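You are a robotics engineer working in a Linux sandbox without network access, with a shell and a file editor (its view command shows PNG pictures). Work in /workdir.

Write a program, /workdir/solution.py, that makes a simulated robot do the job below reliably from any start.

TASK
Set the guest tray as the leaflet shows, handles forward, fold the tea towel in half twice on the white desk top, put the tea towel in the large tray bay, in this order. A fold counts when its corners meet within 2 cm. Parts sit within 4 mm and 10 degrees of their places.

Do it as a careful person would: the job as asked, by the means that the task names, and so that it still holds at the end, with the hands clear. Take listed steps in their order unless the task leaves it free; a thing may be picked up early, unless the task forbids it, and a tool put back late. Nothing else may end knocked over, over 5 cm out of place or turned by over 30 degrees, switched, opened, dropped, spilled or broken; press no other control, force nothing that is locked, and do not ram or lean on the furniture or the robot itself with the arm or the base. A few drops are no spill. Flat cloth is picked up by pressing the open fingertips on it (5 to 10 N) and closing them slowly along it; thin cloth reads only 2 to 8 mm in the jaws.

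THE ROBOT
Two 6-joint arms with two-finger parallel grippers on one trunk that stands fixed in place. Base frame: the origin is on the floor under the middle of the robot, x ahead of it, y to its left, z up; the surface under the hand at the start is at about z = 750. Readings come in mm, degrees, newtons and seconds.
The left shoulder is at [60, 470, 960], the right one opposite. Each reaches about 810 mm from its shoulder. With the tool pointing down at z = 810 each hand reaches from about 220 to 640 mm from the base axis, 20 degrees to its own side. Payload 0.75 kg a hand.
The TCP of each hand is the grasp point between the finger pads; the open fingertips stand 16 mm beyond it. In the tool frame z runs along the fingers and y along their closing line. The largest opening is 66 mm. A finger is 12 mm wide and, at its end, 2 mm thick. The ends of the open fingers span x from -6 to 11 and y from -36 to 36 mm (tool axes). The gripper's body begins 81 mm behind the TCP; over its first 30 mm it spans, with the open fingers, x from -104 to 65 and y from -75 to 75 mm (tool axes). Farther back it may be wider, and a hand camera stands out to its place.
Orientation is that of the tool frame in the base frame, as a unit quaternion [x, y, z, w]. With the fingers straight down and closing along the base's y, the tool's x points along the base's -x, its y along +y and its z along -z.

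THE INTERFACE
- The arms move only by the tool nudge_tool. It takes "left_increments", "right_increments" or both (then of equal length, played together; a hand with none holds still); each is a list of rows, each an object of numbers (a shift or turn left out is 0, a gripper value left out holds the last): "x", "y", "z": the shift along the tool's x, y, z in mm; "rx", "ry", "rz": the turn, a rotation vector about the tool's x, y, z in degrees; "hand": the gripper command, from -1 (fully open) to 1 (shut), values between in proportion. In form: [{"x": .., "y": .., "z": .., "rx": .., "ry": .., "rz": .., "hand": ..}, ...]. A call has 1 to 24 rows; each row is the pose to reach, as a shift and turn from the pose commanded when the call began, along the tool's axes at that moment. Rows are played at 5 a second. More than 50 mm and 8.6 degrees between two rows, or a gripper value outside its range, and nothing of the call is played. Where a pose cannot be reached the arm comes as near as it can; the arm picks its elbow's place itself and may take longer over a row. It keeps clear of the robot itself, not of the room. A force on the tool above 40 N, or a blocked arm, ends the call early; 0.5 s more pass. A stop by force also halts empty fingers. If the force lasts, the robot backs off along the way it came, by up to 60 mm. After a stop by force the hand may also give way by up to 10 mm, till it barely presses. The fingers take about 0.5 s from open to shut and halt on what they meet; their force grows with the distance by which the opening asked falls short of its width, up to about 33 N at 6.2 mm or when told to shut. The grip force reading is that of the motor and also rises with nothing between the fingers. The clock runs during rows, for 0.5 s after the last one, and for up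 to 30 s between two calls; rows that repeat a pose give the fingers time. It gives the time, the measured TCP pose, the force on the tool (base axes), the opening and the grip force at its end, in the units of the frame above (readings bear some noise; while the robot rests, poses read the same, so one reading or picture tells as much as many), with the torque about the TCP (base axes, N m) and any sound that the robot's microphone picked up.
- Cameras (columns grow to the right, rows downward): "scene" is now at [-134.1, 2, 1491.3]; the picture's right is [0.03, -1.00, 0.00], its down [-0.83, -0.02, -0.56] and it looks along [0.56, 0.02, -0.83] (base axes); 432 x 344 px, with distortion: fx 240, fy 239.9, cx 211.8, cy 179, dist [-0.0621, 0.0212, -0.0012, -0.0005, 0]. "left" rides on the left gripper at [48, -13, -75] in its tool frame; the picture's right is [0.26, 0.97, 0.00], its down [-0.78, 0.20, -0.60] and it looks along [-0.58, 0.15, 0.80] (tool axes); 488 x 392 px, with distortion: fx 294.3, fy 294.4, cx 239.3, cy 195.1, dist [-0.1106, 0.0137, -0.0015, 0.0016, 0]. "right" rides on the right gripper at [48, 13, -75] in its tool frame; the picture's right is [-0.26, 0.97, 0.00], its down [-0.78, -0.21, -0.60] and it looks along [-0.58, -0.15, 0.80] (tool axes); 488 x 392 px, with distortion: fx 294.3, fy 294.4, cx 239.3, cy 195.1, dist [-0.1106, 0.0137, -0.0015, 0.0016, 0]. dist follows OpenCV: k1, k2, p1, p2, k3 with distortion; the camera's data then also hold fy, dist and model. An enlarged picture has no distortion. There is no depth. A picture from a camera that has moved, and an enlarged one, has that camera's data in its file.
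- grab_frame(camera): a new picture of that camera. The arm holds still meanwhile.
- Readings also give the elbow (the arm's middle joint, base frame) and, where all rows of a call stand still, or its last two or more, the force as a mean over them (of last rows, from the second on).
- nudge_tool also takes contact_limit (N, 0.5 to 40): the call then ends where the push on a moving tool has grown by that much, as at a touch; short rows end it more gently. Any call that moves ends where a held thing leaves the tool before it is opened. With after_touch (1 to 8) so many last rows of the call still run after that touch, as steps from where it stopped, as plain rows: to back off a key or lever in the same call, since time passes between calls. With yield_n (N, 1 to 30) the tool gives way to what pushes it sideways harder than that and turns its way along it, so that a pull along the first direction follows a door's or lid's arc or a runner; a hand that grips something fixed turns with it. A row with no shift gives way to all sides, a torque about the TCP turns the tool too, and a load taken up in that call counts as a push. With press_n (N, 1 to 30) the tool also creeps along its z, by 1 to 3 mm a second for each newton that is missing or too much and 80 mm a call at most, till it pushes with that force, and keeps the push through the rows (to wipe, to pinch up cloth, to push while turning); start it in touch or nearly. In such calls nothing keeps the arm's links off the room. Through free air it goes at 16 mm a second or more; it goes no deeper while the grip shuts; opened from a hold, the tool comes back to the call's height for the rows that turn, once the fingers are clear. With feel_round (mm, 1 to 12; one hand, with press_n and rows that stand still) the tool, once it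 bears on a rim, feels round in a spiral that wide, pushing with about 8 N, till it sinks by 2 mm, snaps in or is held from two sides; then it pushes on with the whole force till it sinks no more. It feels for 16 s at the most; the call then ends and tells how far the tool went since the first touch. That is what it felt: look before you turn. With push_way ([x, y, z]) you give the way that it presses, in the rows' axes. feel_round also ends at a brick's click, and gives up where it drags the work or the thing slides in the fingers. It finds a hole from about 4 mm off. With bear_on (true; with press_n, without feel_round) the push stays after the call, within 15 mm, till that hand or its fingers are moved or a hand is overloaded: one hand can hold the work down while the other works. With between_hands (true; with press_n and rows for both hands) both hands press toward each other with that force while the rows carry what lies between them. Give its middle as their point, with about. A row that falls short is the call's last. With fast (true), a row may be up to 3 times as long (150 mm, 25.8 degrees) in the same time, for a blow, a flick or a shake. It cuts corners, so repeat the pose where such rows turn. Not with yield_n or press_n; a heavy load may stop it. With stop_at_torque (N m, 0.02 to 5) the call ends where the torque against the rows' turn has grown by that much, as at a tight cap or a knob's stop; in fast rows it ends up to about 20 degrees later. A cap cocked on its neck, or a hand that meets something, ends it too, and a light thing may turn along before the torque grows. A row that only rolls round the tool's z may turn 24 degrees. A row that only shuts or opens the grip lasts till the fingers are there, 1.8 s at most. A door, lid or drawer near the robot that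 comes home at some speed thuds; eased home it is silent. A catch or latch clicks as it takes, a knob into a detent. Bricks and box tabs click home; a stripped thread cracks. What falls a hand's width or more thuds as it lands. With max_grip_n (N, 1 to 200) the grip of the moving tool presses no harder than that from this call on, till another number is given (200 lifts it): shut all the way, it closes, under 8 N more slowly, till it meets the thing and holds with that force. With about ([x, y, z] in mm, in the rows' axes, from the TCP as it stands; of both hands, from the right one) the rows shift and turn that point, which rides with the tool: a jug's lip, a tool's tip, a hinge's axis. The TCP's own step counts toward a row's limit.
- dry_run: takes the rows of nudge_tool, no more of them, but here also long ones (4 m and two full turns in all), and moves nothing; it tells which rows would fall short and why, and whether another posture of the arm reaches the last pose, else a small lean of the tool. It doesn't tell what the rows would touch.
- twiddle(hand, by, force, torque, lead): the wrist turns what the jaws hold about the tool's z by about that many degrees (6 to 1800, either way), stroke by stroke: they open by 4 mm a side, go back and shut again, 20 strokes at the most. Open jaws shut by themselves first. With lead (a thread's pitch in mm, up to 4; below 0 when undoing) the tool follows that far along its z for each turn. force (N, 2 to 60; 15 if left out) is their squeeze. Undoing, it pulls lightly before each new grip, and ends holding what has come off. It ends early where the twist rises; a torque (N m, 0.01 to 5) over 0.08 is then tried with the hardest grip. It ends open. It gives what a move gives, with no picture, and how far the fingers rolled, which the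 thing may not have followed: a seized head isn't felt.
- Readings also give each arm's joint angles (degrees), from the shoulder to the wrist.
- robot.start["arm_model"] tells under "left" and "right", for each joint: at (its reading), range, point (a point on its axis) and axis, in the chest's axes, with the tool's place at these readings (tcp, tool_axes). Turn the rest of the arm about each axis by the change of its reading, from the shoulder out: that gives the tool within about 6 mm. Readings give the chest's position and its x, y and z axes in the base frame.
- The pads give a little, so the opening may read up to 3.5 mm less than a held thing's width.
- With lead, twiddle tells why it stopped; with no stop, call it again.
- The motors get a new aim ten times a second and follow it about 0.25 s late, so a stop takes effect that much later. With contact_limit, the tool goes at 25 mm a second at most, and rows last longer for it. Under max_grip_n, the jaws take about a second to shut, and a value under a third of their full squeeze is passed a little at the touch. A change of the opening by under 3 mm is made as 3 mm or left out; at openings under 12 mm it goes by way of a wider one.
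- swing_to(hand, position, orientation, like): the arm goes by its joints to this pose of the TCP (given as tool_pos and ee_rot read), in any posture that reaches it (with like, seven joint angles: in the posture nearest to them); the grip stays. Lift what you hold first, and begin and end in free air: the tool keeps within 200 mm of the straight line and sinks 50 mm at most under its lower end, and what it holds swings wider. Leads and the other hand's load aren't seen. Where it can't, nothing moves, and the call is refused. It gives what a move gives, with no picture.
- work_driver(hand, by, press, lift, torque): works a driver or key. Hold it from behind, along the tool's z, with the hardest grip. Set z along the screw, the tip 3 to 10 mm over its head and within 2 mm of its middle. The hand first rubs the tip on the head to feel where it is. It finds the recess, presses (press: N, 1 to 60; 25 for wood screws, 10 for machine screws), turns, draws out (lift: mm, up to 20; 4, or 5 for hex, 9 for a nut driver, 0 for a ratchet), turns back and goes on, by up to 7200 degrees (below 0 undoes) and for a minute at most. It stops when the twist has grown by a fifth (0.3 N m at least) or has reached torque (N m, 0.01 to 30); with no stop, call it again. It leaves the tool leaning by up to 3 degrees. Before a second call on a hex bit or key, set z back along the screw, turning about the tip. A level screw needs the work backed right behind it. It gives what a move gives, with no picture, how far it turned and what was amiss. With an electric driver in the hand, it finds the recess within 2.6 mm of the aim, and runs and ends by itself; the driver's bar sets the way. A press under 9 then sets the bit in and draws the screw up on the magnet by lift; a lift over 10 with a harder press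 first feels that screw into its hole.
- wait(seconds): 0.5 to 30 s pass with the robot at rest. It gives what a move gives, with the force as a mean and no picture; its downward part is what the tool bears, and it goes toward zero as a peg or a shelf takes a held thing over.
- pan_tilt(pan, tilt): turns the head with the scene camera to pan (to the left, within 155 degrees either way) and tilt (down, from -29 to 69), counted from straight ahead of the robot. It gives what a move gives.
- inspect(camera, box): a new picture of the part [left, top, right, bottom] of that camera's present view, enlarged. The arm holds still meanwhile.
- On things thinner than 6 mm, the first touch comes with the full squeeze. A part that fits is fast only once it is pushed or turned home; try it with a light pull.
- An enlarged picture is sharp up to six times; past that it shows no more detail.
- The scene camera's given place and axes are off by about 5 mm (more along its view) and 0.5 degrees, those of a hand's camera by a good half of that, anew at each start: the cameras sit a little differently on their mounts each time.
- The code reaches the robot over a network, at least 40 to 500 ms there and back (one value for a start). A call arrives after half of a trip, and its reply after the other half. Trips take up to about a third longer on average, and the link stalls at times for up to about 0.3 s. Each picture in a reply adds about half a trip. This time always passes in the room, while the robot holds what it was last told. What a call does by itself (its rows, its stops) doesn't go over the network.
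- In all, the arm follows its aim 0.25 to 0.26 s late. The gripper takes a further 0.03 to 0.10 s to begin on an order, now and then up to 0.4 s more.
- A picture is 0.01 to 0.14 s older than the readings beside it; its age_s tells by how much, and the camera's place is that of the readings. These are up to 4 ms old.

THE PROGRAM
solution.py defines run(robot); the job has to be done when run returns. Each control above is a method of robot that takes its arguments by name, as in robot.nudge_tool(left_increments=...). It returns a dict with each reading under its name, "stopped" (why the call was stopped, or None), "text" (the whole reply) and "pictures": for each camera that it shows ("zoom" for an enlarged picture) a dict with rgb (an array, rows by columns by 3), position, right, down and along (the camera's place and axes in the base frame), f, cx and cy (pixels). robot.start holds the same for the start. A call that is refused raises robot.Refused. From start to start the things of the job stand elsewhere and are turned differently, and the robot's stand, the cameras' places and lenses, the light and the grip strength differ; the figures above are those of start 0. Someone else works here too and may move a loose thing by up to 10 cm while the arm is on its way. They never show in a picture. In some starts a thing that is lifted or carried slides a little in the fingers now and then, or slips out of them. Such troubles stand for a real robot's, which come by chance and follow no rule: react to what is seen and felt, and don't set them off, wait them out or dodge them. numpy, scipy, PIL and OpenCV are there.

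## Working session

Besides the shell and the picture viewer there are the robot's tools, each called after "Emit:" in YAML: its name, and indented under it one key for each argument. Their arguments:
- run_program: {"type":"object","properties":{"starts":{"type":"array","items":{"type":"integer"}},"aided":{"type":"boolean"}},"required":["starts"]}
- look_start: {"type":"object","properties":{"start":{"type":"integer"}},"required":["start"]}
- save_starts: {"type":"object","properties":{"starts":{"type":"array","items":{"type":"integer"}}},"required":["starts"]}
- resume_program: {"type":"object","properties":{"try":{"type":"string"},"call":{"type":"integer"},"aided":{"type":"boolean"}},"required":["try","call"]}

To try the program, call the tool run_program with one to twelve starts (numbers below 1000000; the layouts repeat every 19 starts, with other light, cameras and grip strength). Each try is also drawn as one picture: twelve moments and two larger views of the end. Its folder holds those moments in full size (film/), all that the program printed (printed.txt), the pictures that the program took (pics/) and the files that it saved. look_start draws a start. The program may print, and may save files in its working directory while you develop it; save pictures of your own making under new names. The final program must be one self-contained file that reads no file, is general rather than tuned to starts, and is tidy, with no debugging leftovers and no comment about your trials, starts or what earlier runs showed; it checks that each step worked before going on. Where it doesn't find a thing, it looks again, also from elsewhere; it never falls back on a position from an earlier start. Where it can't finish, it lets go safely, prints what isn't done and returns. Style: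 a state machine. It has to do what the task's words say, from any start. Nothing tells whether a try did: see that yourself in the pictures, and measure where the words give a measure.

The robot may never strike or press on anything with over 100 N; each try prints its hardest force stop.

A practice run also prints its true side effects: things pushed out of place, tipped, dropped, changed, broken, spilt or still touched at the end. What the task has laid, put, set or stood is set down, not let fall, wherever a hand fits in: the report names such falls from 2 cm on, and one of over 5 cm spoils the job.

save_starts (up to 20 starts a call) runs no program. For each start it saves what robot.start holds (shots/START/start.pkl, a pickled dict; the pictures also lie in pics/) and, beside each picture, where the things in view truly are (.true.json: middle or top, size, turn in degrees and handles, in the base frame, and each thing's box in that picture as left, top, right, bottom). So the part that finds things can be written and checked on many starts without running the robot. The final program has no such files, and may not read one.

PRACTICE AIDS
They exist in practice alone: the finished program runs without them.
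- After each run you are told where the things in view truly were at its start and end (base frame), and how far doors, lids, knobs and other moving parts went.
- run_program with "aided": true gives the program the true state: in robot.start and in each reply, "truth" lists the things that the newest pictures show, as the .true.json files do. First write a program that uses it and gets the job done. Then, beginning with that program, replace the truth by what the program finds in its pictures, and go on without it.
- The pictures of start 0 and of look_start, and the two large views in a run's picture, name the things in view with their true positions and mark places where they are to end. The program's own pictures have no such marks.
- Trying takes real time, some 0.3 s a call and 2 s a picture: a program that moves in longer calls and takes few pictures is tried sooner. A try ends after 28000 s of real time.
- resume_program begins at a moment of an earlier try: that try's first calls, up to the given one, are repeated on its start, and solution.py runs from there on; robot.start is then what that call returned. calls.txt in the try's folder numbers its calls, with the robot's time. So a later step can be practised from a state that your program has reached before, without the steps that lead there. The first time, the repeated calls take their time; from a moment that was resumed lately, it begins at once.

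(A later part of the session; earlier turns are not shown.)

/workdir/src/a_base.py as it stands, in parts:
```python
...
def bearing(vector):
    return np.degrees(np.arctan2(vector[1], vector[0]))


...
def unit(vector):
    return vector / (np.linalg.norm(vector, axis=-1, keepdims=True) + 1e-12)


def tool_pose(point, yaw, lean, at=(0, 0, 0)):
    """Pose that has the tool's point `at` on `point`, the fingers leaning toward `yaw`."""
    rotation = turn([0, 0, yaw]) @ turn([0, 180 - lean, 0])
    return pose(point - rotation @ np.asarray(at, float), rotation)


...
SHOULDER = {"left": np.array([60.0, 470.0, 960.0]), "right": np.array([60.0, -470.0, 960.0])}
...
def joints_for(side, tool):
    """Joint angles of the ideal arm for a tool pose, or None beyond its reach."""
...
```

```bash
cd /workdir && cat src/b_vision.py
```

```text
# ---------------------------------------------------------------- pictures

class Picture:
    """An image with its lens; `camera` is the best known pose of the camera that took it."""

    def __init__(self, name, data, arm=None):
        self.name = name
        self.rgb = cv2.GaussianBlur(data["rgb"].astype(np.float32), (0, 0), 0.7)
        self.light = cv2.GaussianBlur(self.rgb.mean(2), (0, 0), 4) + 15
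        self.clear = np.ones(self.light.shape, np.float32)
        u, _, v = np.linalg.svd(np.array([data["right"], data["down"], data["along"]], float).T)
        self.given = self.camera = pose(data["position"], u @ v)
        self.focal = np.array([data["f"], data.get("fy", data["f"])])
        self.centre = np.array([data["cx"], data["cy"]])
        self.distortion = np.array(data.get("dist", np.zeros(5)), float)
        if arm:
            self.q, self.opening = arm.q, arm.opening
            self.given = inverse(chain(name, arm.q)[0]) @ self.given

    def project(self, points):
        """Pixels of points that are given in the camera's frame."""
        depth = np.maximum(points[..., 2], 1.0)
        x, y = points[..., 0] / depth, points[..., 1] / depth
        r = np.minimum(x * x + y * y, 2.5)
        k1, k2, p1, p2, k3 = self.distortion
        gain = 1 + r * (k1 + r * (k2 + r * k3))
        bent = x * gain + 2 * p1 * x * y + p2 * (r + 2 * x * x), y * gain + p1 * (r + 2 * y * y) + 2 * p2 * x * y
        return np.stack(bent, -1) * self.focal + self.centre

    def pixels(self, points):
        return self.project(apply(inverse(self.camera), points))

    def shows(self, pixels):
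        return sample(self.clear, pixels) > 0.99

    def plan(self, z, low, high, step):
        """The picture laid on the level z: grid points, their colours, and which of them it shows."""
        x, y = np.meshgrid(*(np.arange(a, b, step) for a, b in zip(low[:2], high[:2])), indexing="ij")
        points = np.stack([x, y, np.full_like(x, z, float)], -1)
        pixels = self.pixels(points)
        return points, sample(self.rgb, pixels), self.shows(pixels)


def sample(image, pixels):
    flat = pixels.reshape(-1, 2).astype(np.float32)
    padded = np.vstack([flat, np.zeros((1024 - len(flat) % 1024, 2), np.float32)]).reshape(-1, 1024, 2)
    values = cv2.remap(image, padded, None, cv2.INTER_LINEAR, borderMode=cv2.BORDER_CONSTANT)
    return values.reshape(-1, *image.shape[2:])[:len(flat)].reshape(pixels.shape[:-1] + image.shape[2:])


def tint(rgb, colour):
    """How strongly pixels have one of the four colours: about 0 for none, 1 for fully."""
    r, g, b = np.moveaxis(rgb, -1, 0)
    excess = {"red": r - np.maximum(g, b) - abs(g - b), "yellow": np.minimum(r, g) - b - abs(r - g),
              "green": g - np.maximum(r, b), "blue": b - np.maximum(r, g)}[colour]
    return np.clip(excess / (r + g + b + 20) / 0.16 - 0.25, 0, 1)


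# ------------------------------------------------------------------ things

COLOURS = ("red", "yellow", "green", "blue")
HUES = {"red": (1, -.5, -.5), "yellow": (.5, .5, -1), "green": (-.6, 1, -.4), "blue": (-.7, -.3, 1),
        "grey": (1 / 3, 1 / 3, 1 / 3), "any": (0, 0, 0), "ridge": (0, 0, 0)}
SIZES = {"ring": (8.4, 31.1, 31.1), "holder": (40.0, 24.0, 29.7), "cup": (60.0, 21.4, 29.0)}  # height, radii
# Circles that show as edges: radius, height, how the wall must face the camera, contrast, its sign.
CIRCLES = {
    "ring": [(31.1, 8.4, (-1, -.03), "own", -1), (31.1, 0, (.05, 1), "own", -1),
             (26.6, 0, (-1, -.05), "own", 1), (26.6, 6.6, (.05, .7), "own", 1)],
    "holder": [(29.7, 40, (-2, -.02), "own", -1), (29.7, 40, (.15, 2), "grey", -1),
               (26.4, 40, (-2, 2), "grey", 1), (24.0, 0, (.1, 2), "own", -1)],
    "cup": [(28.8, 60, (-2, 2), "ridge", 1),
            (24.8, 26.6, (.2, 2), "green", 1), (23.8, 19.2, (.2, 2), "green", -1)],
}
HANDLE = np.array([(34, 35.5), (38, 35.5), (42, 35), (46, 32.5), (47.7, 28), (47.2, 23), (45, 19), (41, 17)])
# A finger's corners in the tool frame, y counted from its inner face; and pairs of them that bound it in view.
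FINGER = np.array([(7.18, 0, 16), (-1.77, -.06, 15.86), (-14.23, 3.32, -20), (7.88, 2.46, 16.19),
                   (14.44, 14.99, -15), (-28, 7, -60), (22, 33, -60), (22, 0, -60)], float)
FINGER_EDGES = ((0, 1), (1, 2), (3, 4))


class Thing:
    """A ring, holder or cup; `slots` are its foot's place and its tilt in the filter."""

    def __init__(self, kind, colour, slots):
        self.kind, self.colour, self.slots = kind, colour, slots
        self.height, self.foot_radius, self.top_radius = SIZES[kind]
        self.found = False
        self.handle_votes = np.zeros(180)

    def __str__(self):
        return f"{self.colour} {self.kind}"

    def handle(self):
        """Bearing of the handle, by the votes of the pictures so far."""
        votes = np.convolve(np.tile(self.handle_votes, 3), np.ones(3), "same")[180:360]
        near = np.argmax(votes) + np.arange(-6, 7)
        weights = np.maximum(votes[near % 180] - votes.max() / 3, 0) + 1e-9
        return wrap(2 * near @ weights / weights.sum())


class Edges:
    """Points on a body's visible edges: where they should show, and where they are found."""

    def __init__(self, picture, body, view, points, along, outward, contrasts, signs):
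        pixels = picture.project(apply(view, points))
        tangents = unit(picture.project(apply(view, points + .1 * along)) - pixels)
        normals = tangents[:, ::-1] * [1, -1]
        normals *= np.sign(((picture.project(apply(view, points + .1 * outward)) - pixels) * normals).sum(1))[:, None]
        keep = apply(view, points)[:, 2] > 20
        keep &= (pixels > 4).all(1) & (pixels < np.array(picture.light.shape[::-1]) - 5).all(1)
        if body:
            keep &= picture.shows(pixels)
        self.picture, self.body = picture, body
        self.points, self.pixels, self.normals = points[keep], pixels[keep], normals[keep]
        self.ridge = (np.array(contrasts) == "ridge")[keep]
        self.hues = (np.array([HUES[name] for name in contrasts]).reshape(-1, 3) * np.c_[signs])[keep]
        self.gap = np.where(self.ridge, max(1.6, picture.focal[0] / np.linalg.norm(view[:3, 3])), 1.0)[:, None]

    def response(self, pixels):
        """How well the picture has these edges at the given pixels (..., n, 2)."""
        outside, middle, inside = (sample(self.picture.rgb, pixels + k * self.gap * self.normals) for k in (1, 0, -1))
        ridge = (2 * middle - outside - inside).mean(-1)
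        strength = np.where(self.ridge, ridge, ((outside - inside) * self.hues).sum(-1))
        return strength / np.maximum(sample(self.picture.light, pixels), 15) * (outside.any(-1) & inside.any(-1))

    def scores(self, shifts):
        return np.tanh(self.response(self.pixels + shifts[:, None]) / .25).sum(1)

    def search(self, reach):
        """Find each edge within `reach` pixels across it."""
        offsets = np.arange(-reach, reach + .01, .5)
        found = self.response(self.pixels + offsets[:, None, None] * self.normals)
        peak = (found[1:-1] >= found[:-2]) & (found[1:-1] >= found[2:])
        best = np.argmax(found[1:-1] * peak * np.exp(-.5 * (offsets[1:-1, None] / reach) ** 2), 0)
        each = np.arange(len(best))
        before, top, after = (found[best + k, each] for k in range(3))
        self.offsets = offsets[best + 1] + np.clip(.25 * (before - after) / np.minimum(before - 2 * top + after, -1e-6), -1, 1)
        self.found = self.pixels + self.offsets[:, None] * self.normals
        self.weights = np.where(peak[best, each] & (top > .04), np.minimum(top / .15, 1), 0)

    def support(self):
        return np.mean((self.weights > 0) & (abs(self.offsets) < 1.2))


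def square_of_shifts(reach, step):
    line = np.arange(-reach, reach + .1, step)
    return np.stack(np.meshgrid(line, line), -1).reshape(-1, 2)


# ------------------------------------------------------------------- world

ARM_SPREAD = [3] * 6 + [.1] * 4 + [6] * 3 + [.7] * 3
MOUNT_SPREAD = [2.5, 2.5, 5, .3, .3, .3]
SCENE_SPREAD = [5, 5, 10, .5, .5, .5]
JITTER_SPREAD = [.3, .3, .3, .08, .08, .08]


class World:
    """One Kalman filter over the errors of arms and cameras and the places of all things."""

    def __init__(self):
        self.spread = np.zeros(0)
        self.jitter = self.claim(JITTER_SPREAD)
        self.mount = {"scene": self.claim(SCENE_SPREAD), **{side: self.claim(MOUNT_SPREAD) for side in SIDES}}
        self.arm = {side: self.claim(ARM_SPREAD) for side in SIDES}
        self.rings, self.holders, self.cups = (
            [Thing(kind, colour if kind != "cup" else "white", self.claim([30] * 5)) for colour in COLOURS]
            for kind in ("ring", "holder", "cup"))
        self.things = self.rings + self.holders + self.cups
        self.x, self.covariance = np.zeros(len(self.spread)), np.diag(self.spread ** 2)

    def claim(self, spread):
        self.spread = np.r_[self.spread, spread]
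        return np.arange(len(self.spread) - len(spread), len(self.spread))

    def reset(self, slots, value, spread):
        self.x[slots] = value
        self.covariance[slots] = self.covariance[:, slots] = 0
        self.covariance[slots, slots] = np.square(spread)

    def put(self, thing, foot, across, height, tilt=0.0, lean=(0, 0)):
        """Start a thing afresh at `foot`, doubting its place, height and tilt by so much."""
        self.reset(thing.slots, np.r_[foot, lean], [across, across, height, tilt + .02, tilt + .02])
        thing.found = True

    def loosen(self, thing, across):
        self.covariance[thing.slots[:2], thing.slots[:2]] += across ** 2

    def pose(self, thing, x=None):
        return small_pose(np.r_[(self.x if x is None else x)[thing.slots], 0])

    def foot(self, thing):
        return self.x[thing.slots[:3]].copy()

    def top(self, thing):
        return apply(self.pose(thing), thing.height * UP)

    def frames(self, picture, x):
        """Poses of the tool that bears the camera (if any) and of the camera."""
        mounted = picture.given @ small_pose(x[self.mount[picture.name]])
        if picture.name == "scene":
            return None, mounted @ small_pose(x[self.jitter] / 8)
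        tool = true_pose(picture.name, picture.q, x[self.arm[picture.name]]) @ small_pose(x[self.jitter])
        return tool, tool @ mounted

    def aim(self, picture):
        """Give a picture the present estimate of its camera, and blank out the fingers in it."""
        tool, picture.camera = self.frames(picture, self.x)
        if tool is not None:
            mask = np.zeros(picture.light.shape, np.uint8)
            for side in (1, -1):
                corners = (FINGER + [0, picture.opening / 2, 0]) * [1, side, 1]
                outline = np.vstack([corners + (corners[0] - corners) * t for t in (0, .3, .6)])
                cv2.fillConvexPoly(mask, cv2.convexHull(picture.pixels(apply(tool, outline)).astype(np.int32)), 1)
            picture.clear = 1 - cv2.dilate(mask, np.ones((11, 11), np.uint8)).astype(np.float32)

    def overlaps(self, points, eye, thing, behind=False):
        """Which points the thing hides from the eye (with `behind`, also those that it backs)."""
        levels = np.linspace(0, 1, 7)
        centres = apply(self.pose(thing), np.outer(levels * thing.height, UP))
        share = (centres[:, 2] - points[..., 2:]) / (eye[2] - points[..., 2:])
        crossing = points[..., None, :2] + share[..., None] * (eye - points)[..., None, :2]
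        radii = thing.foot_radius + (thing.top_radius - thing.foot_radius) * levels + 1.5
        return ((np.linalg.norm(crossing - centres[:, :2], axis=-1) < radii) & (behind | (share > 0))).any(-1)

    def hidden(self, points, eye, but):
        hidden = np.zeros(points.shape[:-1], bool)
        for other in self.holders + self.cups:
            if other.found and other is not but:
                hidden |= self.overlaps(points, eye, other)
        return hidden

    def edges(self, picture, thing, x, frames, count=48):
        """The edges of a thing (of the fingers, for None) as they should show with the estimate x."""
        tool, camera = frames
        parts = []
        if thing is None:
            view = inverse(camera) @ tool
            for side in (1, -1):
                corners = (FINGER + [0, picture.opening / 2, 0]) * [1, side, 1]
                for a, b in FINGER_EDGES:
                    parts += [(point, corners[b] - corners[a], point - corners[:5].mean(0), "grey", 1)
                              for point in np.linspace(corners[a], corners[b], 8)[1:-1]]
        else:
            body = self.pose(thing, x)
            view, outward = inverse(camera) @ body, heading((np.arange(count) + .5) * 360 / count)
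            walls = outward - UP * (thing.top_radius - thing.foot_radius) / thing.height * .8
            for radius, height, (least, most), contrast, sign in CIRCLES[thing.kind]:
                points = radius * outward + height * UP
                facing = (unit(inverse(view)[:3, 3] - points) * walls).sum(1)
                seen = (least < facing) & (facing < most) & ~self.hidden(apply(body, points), camera[:3, 3], thing)
                parts += [(point, (-out[1], out[0], 0), out, thing.colour if contrast == "own" else contrast, sign)
                          for point, out in zip(points[seen], outward[seen])]
        vectors = (np.array([part[k] for part in parts], float).reshape(-1, 3) for k in range(3))
        return Edges(picture, thing, view, *vectors, [part[3] for part in parts], [part[4] for part in parts])

    def misfit(self, picture, edges, x):
        tool, camera = self.frames(picture, x)
        view = inverse(camera)
        points = np.vstack([apply(view @ (self.pose(e.body, x) if e.body else tool), e.points) for e in edges])
        return ((picture.project(points) - np.vstack([e.found for e in edges]))
                * np.vstack([e.normals for e in edges])).sum(1)

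    def fit(self, picture, bodies, x, reaches):
        """Fit the estimate to the edges in a picture; gives it, its information, and the last edges."""
        prior = information = np.linalg.inv(self.covariance)
        for reach in reaches:
            frames = self.frames(picture, x)
            edges = [e for e in (self.edges(picture, body, x, frames) for body in bodies) if len(e.points) >= 12]
            if not edges:
                break
            for e in edges:
                e.search(reach)
            slots = np.concatenate([self.jitter, self.mount[picture.name], self.arm.get(picture.name, []),
                                    *(e.body.slots for e in edges if e.body)]).astype(int)
            misfit = self.misfit(picture, edges, x)
            slopes = np.zeros((len(misfit), len(x)))
            for slot in slots:
                slopes[:, slot] = (self.misfit(picture, edges, x + .01 * (np.arange(len(x)) == slot)) - misfit) / .01
            trust, step = np.concatenate([e.weights for e in edges]) ** 2, np.zeros(len(x))
            for _ in range(4):
                weights = trust / (1 + ((misfit + slopes @ step) / (reach / 4)) ** 2)
                information = prior + slopes.T @ (slopes * weights[:, None])
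                step = np.linalg.solve(information, prior @ (self.x - x) - slopes.T @ (weights * misfit))
            x = x + step
        return x, information, edges

    def swivel(self, picture, things, reach):
        """A first estimate for a picture whose camera may look `reach` pixels aside."""
        shifts, best = square_of_shifts(reach, 2), (-1, self.x)
        tool, camera = self.frames(picture, self.x)
        for roll in (-5, 0, 5) if reach > 20 else (0,):
            rolled = camera @ pose(rotation=turn([0, 0, roll]))
            scores = sum(self.edges(picture, thing, self.x, (tool, rolled), 20).scores(shifts) for thing in things)
            if scores.max() > best[0]:
                across, down = np.degrees(shifts[np.argmax(scores)] / picture.focal / 1.1)
                change = rolled @ pose(rotation=turn([down, -across, 0])) @ inverse(camera)
                local, x = inverse(tool) @ change @ tool, self.x.copy()
                x[self.jitter] = np.r_[local[:3, 3], turn_vector(local)]
                best = scores.max(), x
        return best[1]

    def seat_camera(self, picture):
        """Find roughly how a hand's camera sits on its mount, from the fingers in its picture."""
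        tool, camera = frames = self.frames(picture, self.x)
        edges = self.edges(picture, None, self.x, frames)
        shifts = np.mgrid[-9:9:.8, -9:9:.8, -16:16:1.2].reshape(3, -1).T
        pixels = picture.project(apply(inverse(camera) @ tool, edges.points) - shifts[:, None])
        self.x[self.mount[picture.name][:3]] += shifts[np.argmax(np.tanh(edges.response(pixels) / .25).sum(1))]

    def slide(self, picture, thing, reach):
        """Shift a thing on its level to where the picture shows it best; gives that fit, 0 to 1."""
        edges = self.edges(picture, thing, self.x, self.frames(picture, self.x), 32)
        if len(edges.points) < 10:
            return 0.0
        top = self.top(thing)
        slopes = picture.pixels(top + np.eye(3)[:2]) - picture.pixels(top)
        shifts = square_of_shifts(reach, max(reach / 24, 1 / abs(slopes).max()))
        scores = edges.scores(shifts @ slopes)
        self.x[thing.slots[:2]] += shifts[np.argmax(scores)]
        return scores.max() / len(edges.points)

    def learn(self, picture, things=None, doubt=0):
        """Update the filter with a picture; gives the things that it confirms, and those that it misses."""
        things = [thing for thing in things or self.things if thing.found]
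        self.reset(self.jitter, 0, JITTER_SPREAD)
        self.aim(picture)
        fingers = [] if picture.name == "scene" else [None]
        x = self.swivel(picture, things, doubt) if doubt else self.x
        x, _, edges = self.fit(picture, things + fingers, x, (9, 6, 4, 3, 2) if doubt else (6, 4, 2))
        missed = [e.body for e in edges if e.body and e.support() < 0.5]
        seen = [e.body for e in edges if e.body and e.body not in missed]
        if seen:
            self.x, information, _ = self.fit(picture, seen + fingers, x, (2,))
            self.covariance = np.linalg.inv(information)
            self.aim(picture)
        for thing in seen:
            if thing.kind == "holder":
                self.vote_on_handle(picture, thing)
        return seen, missed

    def vote_on_handle(self, picture, holder):
        loops = heading(np.arange(0, 360, 2))[:, None] * HANDLE[:, :1] + UP * HANDLE[:, 1:]
        points, eye = apply(self.pose(holder), loops), picture.camera[:3, 3]
        pixels = picture.pixels(points)
        telling = picture.shows(pixels) & ~self.hidden(points, eye, holder) & ~self.overlaps(points, eye, holder, True)
        holder.handle_votes += ((tint(sample(picture.rgb, pixels), holder.colour) - .25) * telling).sum(1)

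    def candidates(self, picture, thing, low, high, level, count):
        """Likely feet of things like this one within a box, by matching their top from above."""
        points, rgb, shown = picture.plan(level + thing.height, low, high, 1.5)
        radius = np.linalg.norm(square_of_shifts(39, 1.5), axis=1).reshape(53, 53)

        def band(inner, outer):
            inside = (inner <= radius) & (radius < outer)
            return inside / inside.sum()

        if thing.kind == "cup":
            feature = np.log(rgb.min(-1) + 20)
            feature = np.clip(feature - cv2.GaussianBlur(feature, (0, 0), 1.5), -.02, .06) * shown
            kernel = band(27.6, 29.6) - band(24, 26.5)
        elif thing.kind == "holder":
            feature, kernel = tint(rgb, thing.colour), band(0, 29) - band(31, 37)
        else:
            feature, kernel = tint(rgb, thing.colour), band(26.5, 31) - band(0, 22)
        match = cv2.filter2D(feature, -1, kernel, borderType=cv2.BORDER_CONSTANT)
        peaks = (match >= cv2.dilate(match, np.ones((15, 15), np.uint8))) & (match > 0) & shown
        return (points[peaks] - thing.height * UP)[np.argsort(-match[peaks])[:count]]

    def spot(self, picture, thing, low, high, level, height_doubt):
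        """Look for a thing within a box of a picture; says whether it is there."""
        self.aim(picture)
        others = [self.foot(other) for other in self.things
                  if other.found and other is not thing and (other.kind == "ring") == (thing.kind == "ring")]
        rated = [(0.0, None)]
        for foot in self.candidates(picture, thing, low, high, level, 10 if thing.kind == "cup" else 3):
            if all(np.linalg.norm((foot - other)[:2]) > 45 for other in others):
                self.put(thing, foot, 5, height_doubt)
                rated.append((self.slide(picture, thing, 6), self.foot(thing)))
        score, foot = max(rated, key=lambda pair: pair[0])
        self.last_score = score
        thing.found = False
        if score > 0.3:
            self.put(thing, foot, 20, height_doubt)
            thing.handle_votes[:] = 0
        return thing.found
```

```bash
cd /workdir && cat src/c_cell.py && cat dev1.py && cat e5.py && cat mk.sh && cat tile.py
```

```text
# --------------------------------------------------------------- work cell

TRAY_FLOOR = DESK + 5
RINGS_TO_BAY = 171.0
SEARCH_LOW, SEARCH_HIGH = np.array([180.0, -620.0]), np.array([800.0, 660.0])
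SHEET_HALF_WIDTH, SHEET_LENGTH, SHEET_SLOPE = 210.0, 300.0, np.array([0.49, 0.0, 0.872])


def box_corners(low, high, top=DESK + 70):
    return np.array([(x, y, z) for x in (low[0], high[0]) for y in (low[1], high[1]) for z in (DESK, top)])


def gripper_points(opening=66.0):
    """Points on the outside of the fingers and of the gripper's body, in the tool frame."""
    points = []
    for back in (0, 8, 16, 26, 36, 50, 65, 80, 97):
        points += [(x, side * (opening / 2 + y), 16 - back) for side in (1, -1) for y in (0, 2.5 + .41 * back)
                   for x in np.linspace(max(-3 - .35 * back, -28), min(8.5 + .22 * back, 24), 3)]
    for x, y, z in (((-30, 30), 75, (-81, -115)), ((-104, -50), 27, (-84, -140)), ((36, 66), 30, (-66, -100)),
                    ((-40, 50), 38, (-115, -200))):
        points += [(a, b, c) for a in np.linspace(*x, 4) for b in np.linspace(-y, y, 2 + y // 10) for c in z]
    return np.array(points, float)


GRIPPER = gripper_points()


class Cell:
    """The two arms, the cameras, and what is known of the desk."""

    def __init__(self, robot):
        self.robot, self.world = robot, World()
        self.arms = {side: Arm(robot, side, lambda side=side: self.world.x[self.world.arm[side]]) for side in SIDES}
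        self.overview = Picture("scene", robot.start["pictures"]["scene"])
        self.leaflet = None

    def photo(self, arm):
        picture = Picture(arm.side, self.robot.grab_frame(camera=arm.side)["pictures"][arm.side], arm)
        self.world.aim(picture)
        return picture

    def zoom(self, points):
        """An enlarged scene picture that takes in these points."""
        self.world.aim(self.overview)
        pixels = np.clip(self.overview.pixels(points), 0, np.array(self.overview.light.shape[::-1]) - 1)
        box = [int(value) for value in np.r_[pixels.min(0), np.ceil(pixels.max(0))]]
        picture = Picture("scene", self.robot.inspect(camera="scene", box=box)["pictures"]["zoom"])
        self.world.aim(picture)
        return picture

    def park(self, arm):
        """Take an arm up and aside, out of the scene camera's view."""
        outward = np.sign(SHOULDER[arm.side][1])
        self.travel(arm, tool_pose(np.array([270, 640 * outward, DESK + 280]), 30 * outward, 0))

    def clearance(self, points, but=()):
        """Least gap between the points (..., n, 3) and the desk, the leaflet and the standing things."""
        world = self.world
        gaps = [points[..., 2] - TRAY_FLOOR]
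        for thing in world.holders + world.cups:
            if thing.found and thing not in but:
                offset = points - world.top(thing)
                gaps.append(np.maximum(np.linalg.norm(offset[..., :2], axis=-1) - thing.top_radius, offset[..., 2]))
                if thing.kind == "holder":
                    gaps.append(self.handle_gap(points, thing))
        if self.leaflet is not None:
            x, y, z = np.moveaxis(apply(inverse(self.leaflet), points), -1, 0)
            ahead = z * SHEET_SLOPE[0] - x * SHEET_SLOPE[2]
            gaps.append(np.max([ahead, abs(y) - SHEET_HALF_WIDTH, z - SHEET_LENGTH * SHEET_SLOPE[2]], 0) - 5)
        return np.min(gaps, 0).min(-1)

    def handle_gap(self, points, holder):
        offset = points - self.world.top(holder) - 41 * heading(holder.handle())
        return np.maximum(np.linalg.norm(offset[..., :2], axis=-1) - 9, offset[..., 2])

    def travel(self, arm, goal, body=GRIPPER, but=()):
        """Move through free air to a pose, by the first of some routes that is clear."""
        start, end = arm.q, arm.solve(goal)
        if end is None:
            raise Trouble(f"a pose is beyond the reach of the {arm.side} arm")

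        def gap(q):
            return self.clearance(apply(arm.tool(q), body), but)

        def lifted(q, height, back):
            tool = raised(arm.tool(q), height)
            tool[:2, 3] -= back * heading(q[0])[:2]
            return arm.solve(tool) if arm.margin(tool) > -8 else q

        wanted, rated = min(12, gap(start) - 2, gap(end) - 2), []
        for height, back in ((0, 0), (0, 50), (40, 0), (40, 60), (40, 130), (100, 30), (100, 130)):
            route = [start, lifted(start, height, back), lifted(end, height, back), end] if height + back else [start, end]
            least = min(gap(q) for a, b in zip(route, route[1:])
                        for q in np.linspace(a, b, 3 + int(abs(b - a).max() / 3)))
            rated.append((least, route))
            if least >= wanted:
                break
        arm.swing(max(rated, key=lambda pair: pair[0])[1])

    def find_rings(self):
        """Find the tray by its four rings."""
        world, low, high = self.world, np.array([330.0, -260.0]), np.array([660.0, 320.0])
        for _ in range(2):
            picture = self.zoom(box_corners(low, high, DESK + 20))
            feet = [world.foot(ring) for ring in world.rings if world.spot(picture, ring, low, high, TRAY_FLOOR, .1)]
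            if len(feet) < 2:
                low, high = SEARCH_LOW, SEARCH_HIGH
                continue
            low, high = np.min(feet, 0)[:2] - 110, np.max(feet, 0)[:2] + 110
        if len(world.learn(picture, world.rings)[0]) < 4:
            raise Trouble("the tray's rings were not found")

    def tray(self):
        """Pose of the tray: at the middle of the row of rings, x pointing away from the large bay."""
        feet = np.array([self.world.foot(ring) for ring in self.world.rings])
        row = np.linalg.svd(feet - feet.mean(0))[2][0]
        return pose(feet.mean(0), turn([0, 0, bearing(row * np.sign(row[1])) - 90]))

    def find_leaflet(self):
        """Find the leaning sheet behind the tray by its outline: it is warmer in tone than the room."""
        middle = self.tray()[:3, 3] * [1, 1, 0] + [90, -70, DESK]
        picture = self.zoom(np.vstack([box_corners(middle - [60, 300, 0], middle + [0, 300, 0]), middle + [200, 0, 280]]))
        warmth = (picture.rgb[..., 0] - picture.rgb[..., 2]) / picture.light

        def outline(grow):
            corners = [side * (SHEET_HALF_WIDTH + grow) * heading(90) + up * SHEET_SLOPE for side, up in
                       ((1, -grow), (-1, -grow), (-1, SHEET_LENGTH + grow), (1, SHEET_LENGTH + grow))]
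            return np.linspace(corners, np.roll(corners, 1, 0), 14)[1:-1].reshape(-1, 3)

        places, rated = middle + np.mgrid[-60:61:3, -120:121:3, 0:1].reshape(3, -1).T, []
        for yaw in range(-9, 10, 2):
            inside, outside = (sample(warmth, picture.pixels(places[:, None] + outline(grow) @ turn([0, 0, yaw]).T))
                               for grow in (-4, 4))
            scores = np.tanh((inside - outside) / .06).mean(1)
            rated.append((scores.max(), pose(places[np.argmax(scores)], turn([0, 0, yaw]))))
        score, self.leaflet = max(rated, key=lambda pair: pair[0])
        self.last_score = score
        if score < 0.25:
            raise Trouble("the leaflet was not found")

    def find_things(self, things):
        """Find holders and cups afresh, first beside the tray and then anywhere on the desk."""
        world, beside = self.world, self.tray()[1, 3] - 130
        for thing in things:
            thing.found = False
        for low, high in (((180, -600), (790, beside)), ((180, -640), (520, beside + 40)), ((450, -640), (800, beside + 40)),
                          ((180, beside - 40), (640, beside + 320)), ((180, beside + 240), (800, 660))):
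            lost = [thing for thing in things if not thing.found]
            if not lost:
                break
            picture = self.zoom(box_corners(low, high))
            spotted = [thing for thing in lost if world.spot(picture, thing, low, high, DESK + 3, 3)]
            for thing in world.learn(picture, spotted + world.rings)[1]:
                thing.found = thing.kind == "ring"

    def calibrate(self, arm):
        """Show the rings to a hand's camera from several sides, to learn the errors of its arm."""
        world, tray, side = self.world, self.tray(), np.sign(SHOULDER[arm.side][1])
        views = [(25, 0, 18, (-50, 0, 185)), (45, -85, 8, (-70, 0, 130)), (50, -40, 30, (-20, 0, 125)),
                 (70, 25, 0, (-60, 0, 150)), (30, -15, 5, (-200, 0, 190))]
        if arm.side == "left":
            views += [(60, -55, 25, (-190, 0, 300)), (60, -100, 25, (-170, 0, 290))]
        confirmed = 0
        for along, yaw, lean, at in views:
            goal = tool_pose(apply(tray, (0, along * side, 0)), yaw * side, lean, at)
            for _ in range(20):
                if arm.margin(goal) < 12 or self.clearance(apply(goal, GRIPPER)) < 25:
                    goal[:3, 3] += 6 * unit(SHOULDER[arm.side] - goal[:3, 3])
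            self.travel(arm, goal)
            picture = self.photo(arm)
            if not confirmed:
                world.seat_camera(picture)
            seen, _ = world.learn(picture, None if confirmed else world.rings, doubt=(64, 24, 12)[min(confirmed, 2)])
            confirmed += len(seen) >= 2
        if confirmed < 3:
            raise Trouble(f"the {arm.side} hand's camera did not find the rings")

import pickle, time
LOG = []
class Rec:
    def __init__(s, robot): s.r = robot; s.start = robot.start; s.Refused = robot.Refused; LOG.append(('start', {}, robot.start)); s.truth = robot.start.get('truth'); s.clock=0
    def __getattr__(s, n):
        def f(**k):
            r = getattr(s.r, n)(**k); LOG.append((n, k, r))
            if r.get('truth'): s.truth = r['truth']
            s.clock=r.get('clock',s.clock)
            return r
        return f
np.set_printoptions(linewidth=200, suppress=True, precision=1)
DBG=open('dbg.txt','w')
def dbg(*a): print(*a,file=DBG,flush=True)
_learn=World.learn
def learn(self,picture,*a,**k):
    self.reset(self.jitter,0,JITTER_SPREAD); c0=self.frames(picture,self.x)[0]; r=_learn(self,picture,*a,**k)
    d=np.eye(4) if c0 is None else inverse(c0)@self.frames(picture,self.x)[0]
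    dbg('   learn',len(LOG)-1,picture.name,len(r[0]),'missed',[str(m) for m in r[1]],'jump',d[:3,3],turn_vector(d),'jit',np.round(abs(self.x[self.jitter]/JITTER_SPREAD).max(),1)); return r
World.learn=learn
def run(robot):
    t = time.time()
    try: main(Rec(robot))
    finally:
        pickle.dump(LOG, open('log.pkl', 'wb')); print('real', round(time.time() - t), 'cpu', round(time.process_time()))
def towel(robot):
    for t in robot.truth:
        if t['name']=='tea towel': dbg('  towel',np.array(t['own_corners']).astype(int).tolist(),t['lies_open'],t['top_z']); return np.array(t['own_corners'])
TIP=(2.7,0,16)
def snap(C):
    C.zoom(box_corners((220,150),(760,630),760)); return towel(C.robot)
def pinch(C,g,yaw,lean,w,N=7):
    L=C.arms['left']; at=(7.5 if lean>5 else 2.7,0,16); g=np.array([g[0],g[1],DESK+2])
    T=tool_pose(g,yaw,lean,at); C.travel(L,raised(T,45)); L.jaws(w,w)
    L.line(raised(T,8)); L.line(raised(T,1),6)
    down=(L.tool()[:3,:3].T@-UP).tolist()
    def st(tag): t=L.tool(); dbg(tag,len(LOG)-1,'tips',apply(t,at)-g,'roll',round(np.degrees(t[2,1]),2),'F',L.force,'open',L.opening,C.robot.clock)
    st('over'); L.jaws(*[w]*8,press_n=N,push_way=down); st('pressed')
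    L.jaws(*np.linspace(w,0,int(w/4)+1),0,0,press_n=N,push_way=down); st('closed'); C.photo(L)
    L.last_way*=0; L.line(raised(L.tool(),25),8); st('lift1'); L.line(raised(T,60),10); st('lift2'); C.photo(L); snap(C)
    return T
def main(robot):
    C=Cell(robot); L,R=C.arms['left'],C.arms['right']; W=C.world
    C.park(L); C.park(R); C.find_rings(); C.find_leaflet(); dbg('leaflet',C.leaflet[:3,3],bearing(C.leaflet[:,0]),C.last_score); C.find_things(W.holders+W.cups)
    C.calibrate(L); dbg(W.x[W.arm['left']],W.x[W.mount['left']]); dbg('CALLS',len(LOG)-1)
    for k,(w,N,s,inset) in enumerate(((40,7,.5,25),(24,7,.3,25),(60,9,.7,25))):
        c=snap(C); a=c[np.argsort(c[:,0])[:2]]; u=unit((c.mean(0)-a.mean(0))*[1,1,0])
        g=a[0]+s*(a[1]-a[0])+inset*u
        dbg('VARIANT',w,N,g)
        T=pinch(C,g,bearing(u),0,w,N)
        L.line(raised(T,4),10); L.jaws(w,w,w); L.line(raised(T,80))
    snap(C)
cd /workdir; cat src/[a-d]_*.py dev1.py $1 > solution.py; python3 -c "compile(open('solution.py').read(),'s','exec')"; date
import sys,cv2,numpy as np
# usage: tile.py out cols scale gain files...
out,cols,sc,gain=sys.argv[1],int(sys.argv[2]),float(sys.argv[3]),float(sys.argv[4])
ims=[]
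for f in sys.argv[5:]:
    im=cv2.imread(f)
    if im is None: print('missing',f); continue
    im=np.clip(im.astype(float)*gain,0,255).astype(np.uint8)
    im=cv2.resize(im,None,fx=sc,fy=sc,interpolation=cv2.INTER_CUBIC if sc>1 else cv2.INTER_AREA)
    cv2.putText(im,f.split('/')[-1][:-4],(3,14),0,0.5,(0,255,255),1)
    ims.append(im)
H=max(i.shape[0] for i in ims);W=max(i.shape[1] for i in ims)
rows=(len(ims)+cols-1)//cols
o=np.zeros((rows*H,cols*W,3),np.uint8)
for k,i in enumerate(ims): o[k//cols*H:k//cols*H+i.shape[0],k%cols*W:k%cols*W+i.shape[1]]=i
cv2.imwrite(out,o)
```

```bash
cd /workdir && ls runs/008_start1 runs/008_start1/pics runs/008_start1/film && grep -v learn runs/008_start1/dbg.txt | cut -c1-220 && cat shots/0/pics/*scene.true.json 2>/dev/null | head -60; ls shots/0 pics | head
```

```text
runs/008_start1:
calls.txt
dbg.txt
film
film.png
log.pkl
pics
printed.txt
solution.py

runs/008_start1/film:
00_0s.png
01_15s.png
02_24s.png
03_37s.png
04_46s.png
05_58s.png
06_64s.png
07_77s.png
08_83s.png
09_94s.png
10_101s.png
11_109s.png

runs/008_start1/pics:
000_left.json
000_left.png
000_right.json
000_right.png
000_scene.json
000_scene.png
004_zoom.json
004_zoom.png
005_zoom.json
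005_zoom.png
006_zoom.json
006_zoom.png
007_zoom.json
007_zoom.png
011_left.json
011_left.png
014_left.json
014_left.png
016_left.json
016_left.png
019_left.json
019_left.png
021_left.json
021_left.png
024_left.json
024_left.png
026_left.json
026_left.png
027_zoom.json
027_zoom.png
036_left.json
036_left.png
040_left.json
040_left.png
041_zoom.json
041_zoom.png
046_zoom.json
046_zoom.png
055_left.json
055_left.png
058_left.json
058_left.png
059_zoom.json
059_zoom.png
064_zoom.json
064_zoom.png
073_left.json
073_left.png
077_left.json
077_left.png
078_zoom.json
078_zoom.png
083_zoom.json
083_zoom.png
leaflet [613.6 -69.6 750. ] 1.0 0.8204489
[-0.1  0.9  0.4  0.2 -1.3 -0.7 -0.  -0.   0.   0.  -0.3 -4.6 -0.1 -0.5 -0.8 -0.1] [-0.   0.4  2.8  0.5  0.1 -0.1]
CALLS 21
  towel [[315, 513, 752], [301, 219, 751], [718, 202, 754], [727, 500, 752]] 0.99 762.0
VARIANT 40 7 [333.  365.1 751.5]
over 26 tips [-0.4 -0.5 -0.2] roll 0.03 F [ 1.  -0.1  1.9] open 40.0 49.9
pressed 27 tips [ 0.  -0.5 -1.3] roll 0.03 F [1.7 0.1 6. ] open 40.0 52.2
closed 28 tips [-0.1 -1.4 -1.3] roll -0.08 F [-0.4  0.6  8. ] open 6.8 55.9
lift1 30 tips [-3.8  0.7 18.8] roll 0.38 F [ 0.3  0.6 -2.2] open 6.5 57.8
lift2 31 tips [-0.2 -0.2 59.2] roll 0.29 F [-0.5 -0.2 -3.2] open 6.5 59.7
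  towel [[294, 476, 752], [285, 263, 751], [698, 203, 754], [711, 501, 752]] 0.9 822.0
  towel [[295, 481, 752], [285, 260, 751], [698, 203, 754], [711, 501, 752]] 0.9 782.0
VARIANT 24 7 [313.  325.2 751.3]
over 41 tips [-0.9 -0.2  0.6] roll 0.13 F [-0.9  0.5  0.8] open 24.5 71.4
pressed 42 tips [-0.  -1.  -0.8] roll 0.13 F [ 0.  -0.1  5.8] open 24.5 73.6
closed 43 tips [-0.4 -1.3 -0.9] roll 0.13 F [-1.   1.4  9.2] open 2.2 76.7
lift1 45 tips [-2.4 -0.1 19.3] roll 0.14 F [ 1.1 -0.6 -3.5] open 2.2 78.5
lift2 46 tips [-1.9  0.4 58.4] roll 0.38 F [-0.2  0.4 -2.9] open 2.2 80.4
  towel [[295, 481, 752], [292, 311, 751], [690, 201, 754], [711, 499, 752]] 0.85 818.0
  towel [[295, 481, 752], [277, 259, 751], [691, 201, 754], [711, 499, 752]] 0.9 780.0
VARIANT 60 9 [314.6 413.2 751.7]
over 56 tips [-0.2  0.6  1.1] roll -0.06 F [ 1.3 -1.3  1.4] open 60.1 91.8
pressed 57 tips [ 0.4  0.6 -1.2] roll -0.06 F [-0.1 -0.5  6.5] open 60.1 94.0
closed 58 tips [ 0.9  0.7 -1.3] roll 0.26 F [-0.3 -0.6 11.2] open 2.5 98.7
lift1 60 tips [-3.7  1.6 19.8] roll 0.28 F [-0.4  0.4 -2.1] open 2.5 100.6
lift2 61 tips [-2.   1.1 59.9] roll 0.08 F [-0.5  0.4 -2.8] open 2.5 102.5
  towel [[290, 429, 780], [276, 251, 751], [692, 205, 754], [692, 503, 752]] 0.84 837.0
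  towel [[298, 455, 751], [276, 251, 751], [691, 205, 754], [693, 503, 752]] 0.87 790.0
{"time_s": 0.0, "things": [{"name": "guest tray", "centre": [401.0, 32.0, 760.0], "size": [290.0, 320.0, 20.0], "yaw": -90.0, "tilt": 0, "foot_top_z": [750.0, 770.0], "box": [161, 135, 247, 208]}, {"name": "red cup holder", "centre": [458.0, -195.0, 776.0], "size": [59.0, 80.0, 40.0], "yaw": -180.0, "tilt": 0, "foot_top_z": [756.0, 796.0], "box": [256, 146, 278, 164]}, {"name": "small white cup", "centre": [353.0, -282.0, 786.0], "size": [57.0, 57.0, 60.0], "yaw": -87.0, "tilt": 0, "foot_top_z": [756.0, 816.0], "box": [286, 166, 306, 188]}, {"name": "yellow cup holder", "centre": [294.0, -195.0, 776.0], "size": [59.0, 80.0, 40.0], "yaw": -180.0, "tilt": 0, "foot_top_z": [756.0, 796.0], "box": [259, 182, 284, 202]}, {"name": "small white cup", "centre": [441.0, -297.0, 786.0], "size": [57.0, 57.0, 60.0], "yaw": -117.0, "tilt": 0, "foot_top_z": [756.0, 816.0], "box": [287, 147, 305, 167]}, {"name": "green cup holder", "centre": [547.0, -173.0, 776.0], "size": [59.0, 80.0, 40.0], "yaw": 88.0, "tilt": 0, "foot_top_z": [756.0, 796.0], "box": [252, 129, 267, 148]}, {"name": "small white cup", "centre": [395.0, -429.0, 780.0], "size": [57.0, 57.0, 60.0], "yaw": -55.0, "tilt": 0, "foot_top_z": [750.0, 810.0], "box": [323, 159, 343, 180]}, {"name": "blue cup holder", "centre": [376.0, -195.0, 776.0], "size": [59.0, 80.0, 40.0], "yaw": -180.0, "tilt": 0, "foot_top_z": [756.0, 796.0], "box": [258, 163, 281, 182]}, {"name": "small white cup", "centre": [555.0, -249.0, 786.0], "size": [57.0, 57.0, 60.0], "yaw": -85.0, "tilt": 0, "foot_top_z": [756.0, 816.0], "box": [271, 125, 286, 144]}, {"name": "tea towel", "centre": [478.0, 403.0, 751.0], "corners": [[725.0, 341.0, 754.0], [615.0, 617.0, 752.0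], [232.0, 465.0, 752.0], [337.0, 190.0, 751.0]], "top_z": 762.0, "own_corners": [[232.0, 465.0, 752.0], [337.0, 190.0, 751.0], [725.0, 341.0, 754.0], [615.0, 617.0, 752.0]], "lies_open": 0.99, "box": [74, 110, 162, 206]}, {"name": "white desk top", "top": [507.0, 35.0, 750.0], "size": [1160.0, 540.0], "yaw": -90.0}, {"name": "large tray bay", "top": [346.0, 31.0, 755.0], "size": [280.0, 200.0], "yaw": -90.0}, {"name": "cup board", "centre": [414.0, -250.0, 753.0], "size": [180.0, 320.0, 6.0], "yaw": -90.0, "tilt": 0, "foot_top_z": [750.0, 756.0], "box": [255, 137, 312, 208]}, {"name": "tray leaflet", "centre": [699.0, -60.0, 883.0], "size": [420.0, 193.0, 265.0], "yaw": -90.0, "tilt": 0, "foot_top_z": [750.0, 1015.0], "box": [177, 51, 283, 133]}]}pics:

shots/0:
pics
start.pkl
```

```bash
cd /workdir && P=runs/008_start1/pics; python3 tile.py v/t1.png 4 0.9 1.2 $P/027_zoom.png $P/036_left.png $P/040_left.png $P/041_zoom.png $P/046_zoom.png $P/055_left.png $P/058_left.png $P/059_zoom.png $P/064_zoom.png $P/073_left.png $P/078_zoom.png $P/083_zoom.png && python3 -c "
import cv2;print(cv2.imread('/workdir/v/t1.png').shape, cv2.imread('/workdir/runs/008_start1/pics/027_zoom.png').shape)"
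```

```text
(1059, 1756, 3) (343, 432, 3)
```

View /workdir/v/t1.png

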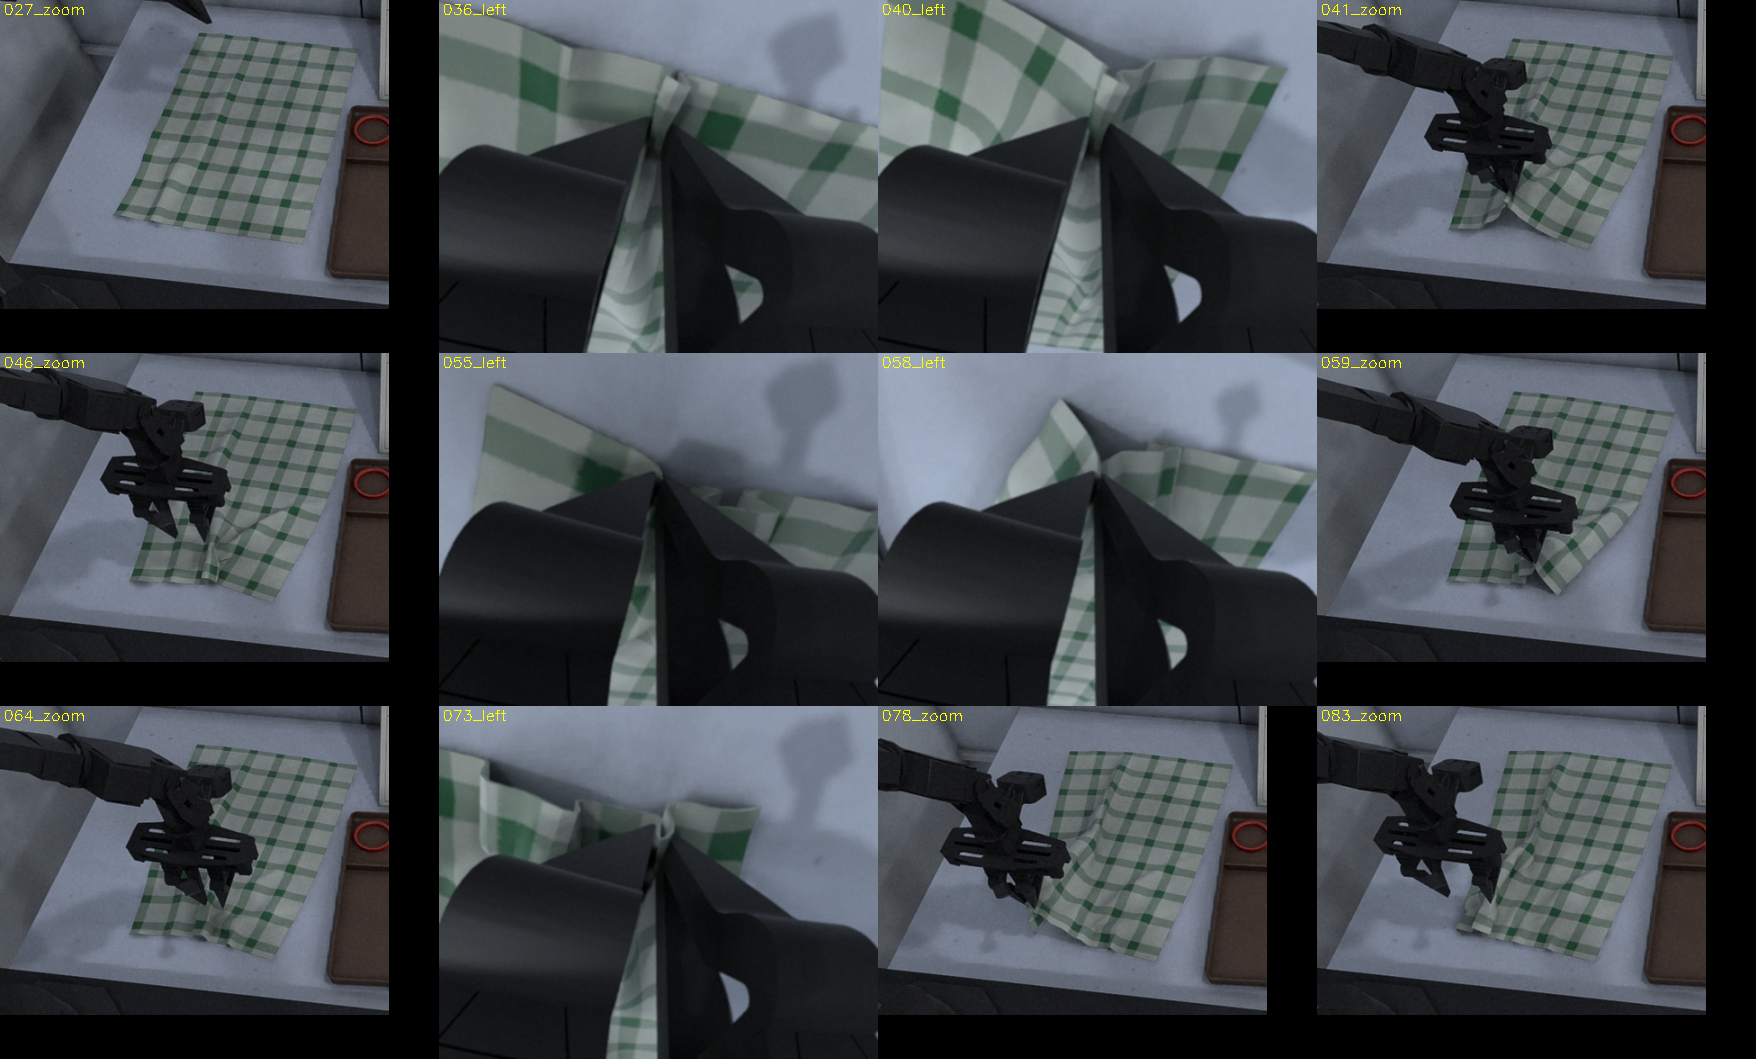

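```bash
cd /workdir && which gcc cc g++ clang; cat src/[a-c]_*.py > /tmp/lib.py; cat > an8.py <<'E'
import sys,json,glob; sys.path.insert(0,'/tmp')
from lib import *
np.set_printoptions(linewidth=200, suppress=True, precision=0)
for s in range(19):
    T={t['name']:t for t in json.load(open(glob.glob(f'shots/{s}/pics/*scene.true.json')[0]))['things']}
    c=np.array(T['tea towel']['own_corners']); tr=T['guest tray']; d=T['white desk top']['top']
    need=[]
    for p in c:
        g=p+20*unit(c.mean(0)-p); g[2]=751
        yaw=bearing(g-SHOULDER['left'])
        for lean in range(0,70,3):
            q=joints_for('left',tool_pose(g,yaw,lean,(7.5,0,16)))
            if q is not None and q[2]>32: break
        need.append((lean,int(yaw)))
    print(s,c[:,:2].astype(int).tolist(),'axis',round(bearing(c[2]+c[3]-c[0]-c[1])),need,'tray left',tr['centre'][1]+145,'desk',d[0]-270,d[1]+580, T['tea towel']['top_z'])
E
python3 an8.py
```

```text
0 [[232, 465], [337, 190], [725, 341], [615, 617]] axis 21 [(0, -2), (0, -42), (21, -10), (0, 13)] tray left 177.0 desk 237.0 615.0 762.0
1 [[315, 513], [301, 219], [718, 202], [727, 500]] axis -2 [(0, 6), (0, -42), (30, -21), (18, 1)] tray left 181.0 desk 237.0 615.0 762.0
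2 [[313, 558], [311, 263], [728, 264], [725, 561]] axis 0 [(0, 15), (0, -36), (27, -16), (18, 6)] tray left 171.0 desk 237.0 615.0 762.0
3 [[327, 587], [270, 297], [680, 222], [732, 515]] axis -10 [(0, 20), (0, -35), (18, -21), (18, 3)] tray left 161.0 desk 237.0 614.0 762.0
4 [[328, 583], [271, 293], [681, 217], [733, 509]] axis -10 [(0, 19), (0, -36), (18, -21), (21, 2)] tray left 163.0 desk 237.0 615.0 762.0
5 [[265, 469], [300, 178], [714, 232], [672, 526]] axis 8 [(0, -2), (0, -47), (24, -19), (3, 4)] tray left 175.0 desk 237.0 614.0 763.0
6 [[303, 545], [260, 253], [673, 196], [712, 491]] axis -8 [(0, 13), (0, -43), (18, -23), (15, 1)] tray left 115.0 desk 187.0 564.0 762.0
7 [[340, 605], [253, 323], [653, 204], [735, 490]] axis -16 [(0, 22), (0, -33), (12, -23), (21, 1)] tray left 194.0 desk 237.0 614.0 762.0
8 [[247, 527], [268, 233], [684, 267], [657, 563]] axis 5 [(0, 12), (0, -45), (15, -17), (0, 7)] tray left 127.0 desk 187.0 564.0 762.0
9 [[221, 493], [256, 200], [670, 253], [629, 548]] axis 7 [(0, 4), (0, -50), (12, -19), (0, 6)] tray left 114.0 desk 187.0 564.0 762.0
10 [[303, 492], [320, 198], [736, 225], [714, 522]] axis 4 [(0, 2), (0, -43), (33, -19), (15, 3)] tray left 171.0 desk 237.0 614.0 762.0
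11 [[300, 528], [340, 236], [753, 298], [706, 591]] axis 9 [(0, 10), (0, -36), (30, -13), (15, 9)] tray left 177.0 desk 237.0 615.0 762.0
12 [[290, 517], [364, 232], [767, 341], [686, 628]] axis 15 [(0, 9), (0, -35), (33, -10), (12, 13)] tray left 169.0 desk 237.0 614.0 762.0
13 [[302, 592], [281, 298], [697, 271], [713, 568]] axis -4 [(0, 23), (0, -34), (18, -16), (15, 7)] tray left 172.0 desk 237.0 614.0 762.0
14 [[312, 589], [250, 301], [659, 218], [716, 510]] axis -11 [(0, 21), (0, -37), (12, -22), (15, 2)] tray left 189.0 desk 237.0 615.0 762.0
15 [[322, 473], [360, 180], [773, 237], [729, 531]] axis 8 [(0, -1), (0, -41), (42, -17), (21, 4)] tray left 163.0 desk 237.0 614.0 762.0
16 [[224, 506], [286, 218], [692, 310], [625, 599]] axis 13 [(0, 8), (0, -44), (12, -13), (0, 11)] tray left 183.0 desk 237.0 615.0 762.0
17 [[296, 602], [284, 307], [701, 294], [708, 591]] axis -2 [(0, 25), (0, -32), (18, -14), (15, 9)] tray left 182.0 desk 237.0 615.0 762.0
18 [[294, 572], [245, 281], [657, 217], [701, 511]] axis -9 [(0, 19), (0, -41), (12, -22), (12, 2)] tray left 178.0 desk 237.0 614.0 762.0which: no gcc in (/usr/local/sbin:/usr/local/bin:/usr/sbin:/usr/bin:/sbin:/bin)
which: no cc in (/usr/local/sbin:/usr/local/bin:/usr/sbin:/usr/bin:/sbin:/bin)
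which: no g++ in (/usr/local/sbin:/usr/local/bin:/usr/sbin:/usr/bin:/sbin:/bin)
which: no clang in (/usr/local/sbin:/usr/local/bin:/usr/sbin:/usr/bin:/sbin:/bin)
```

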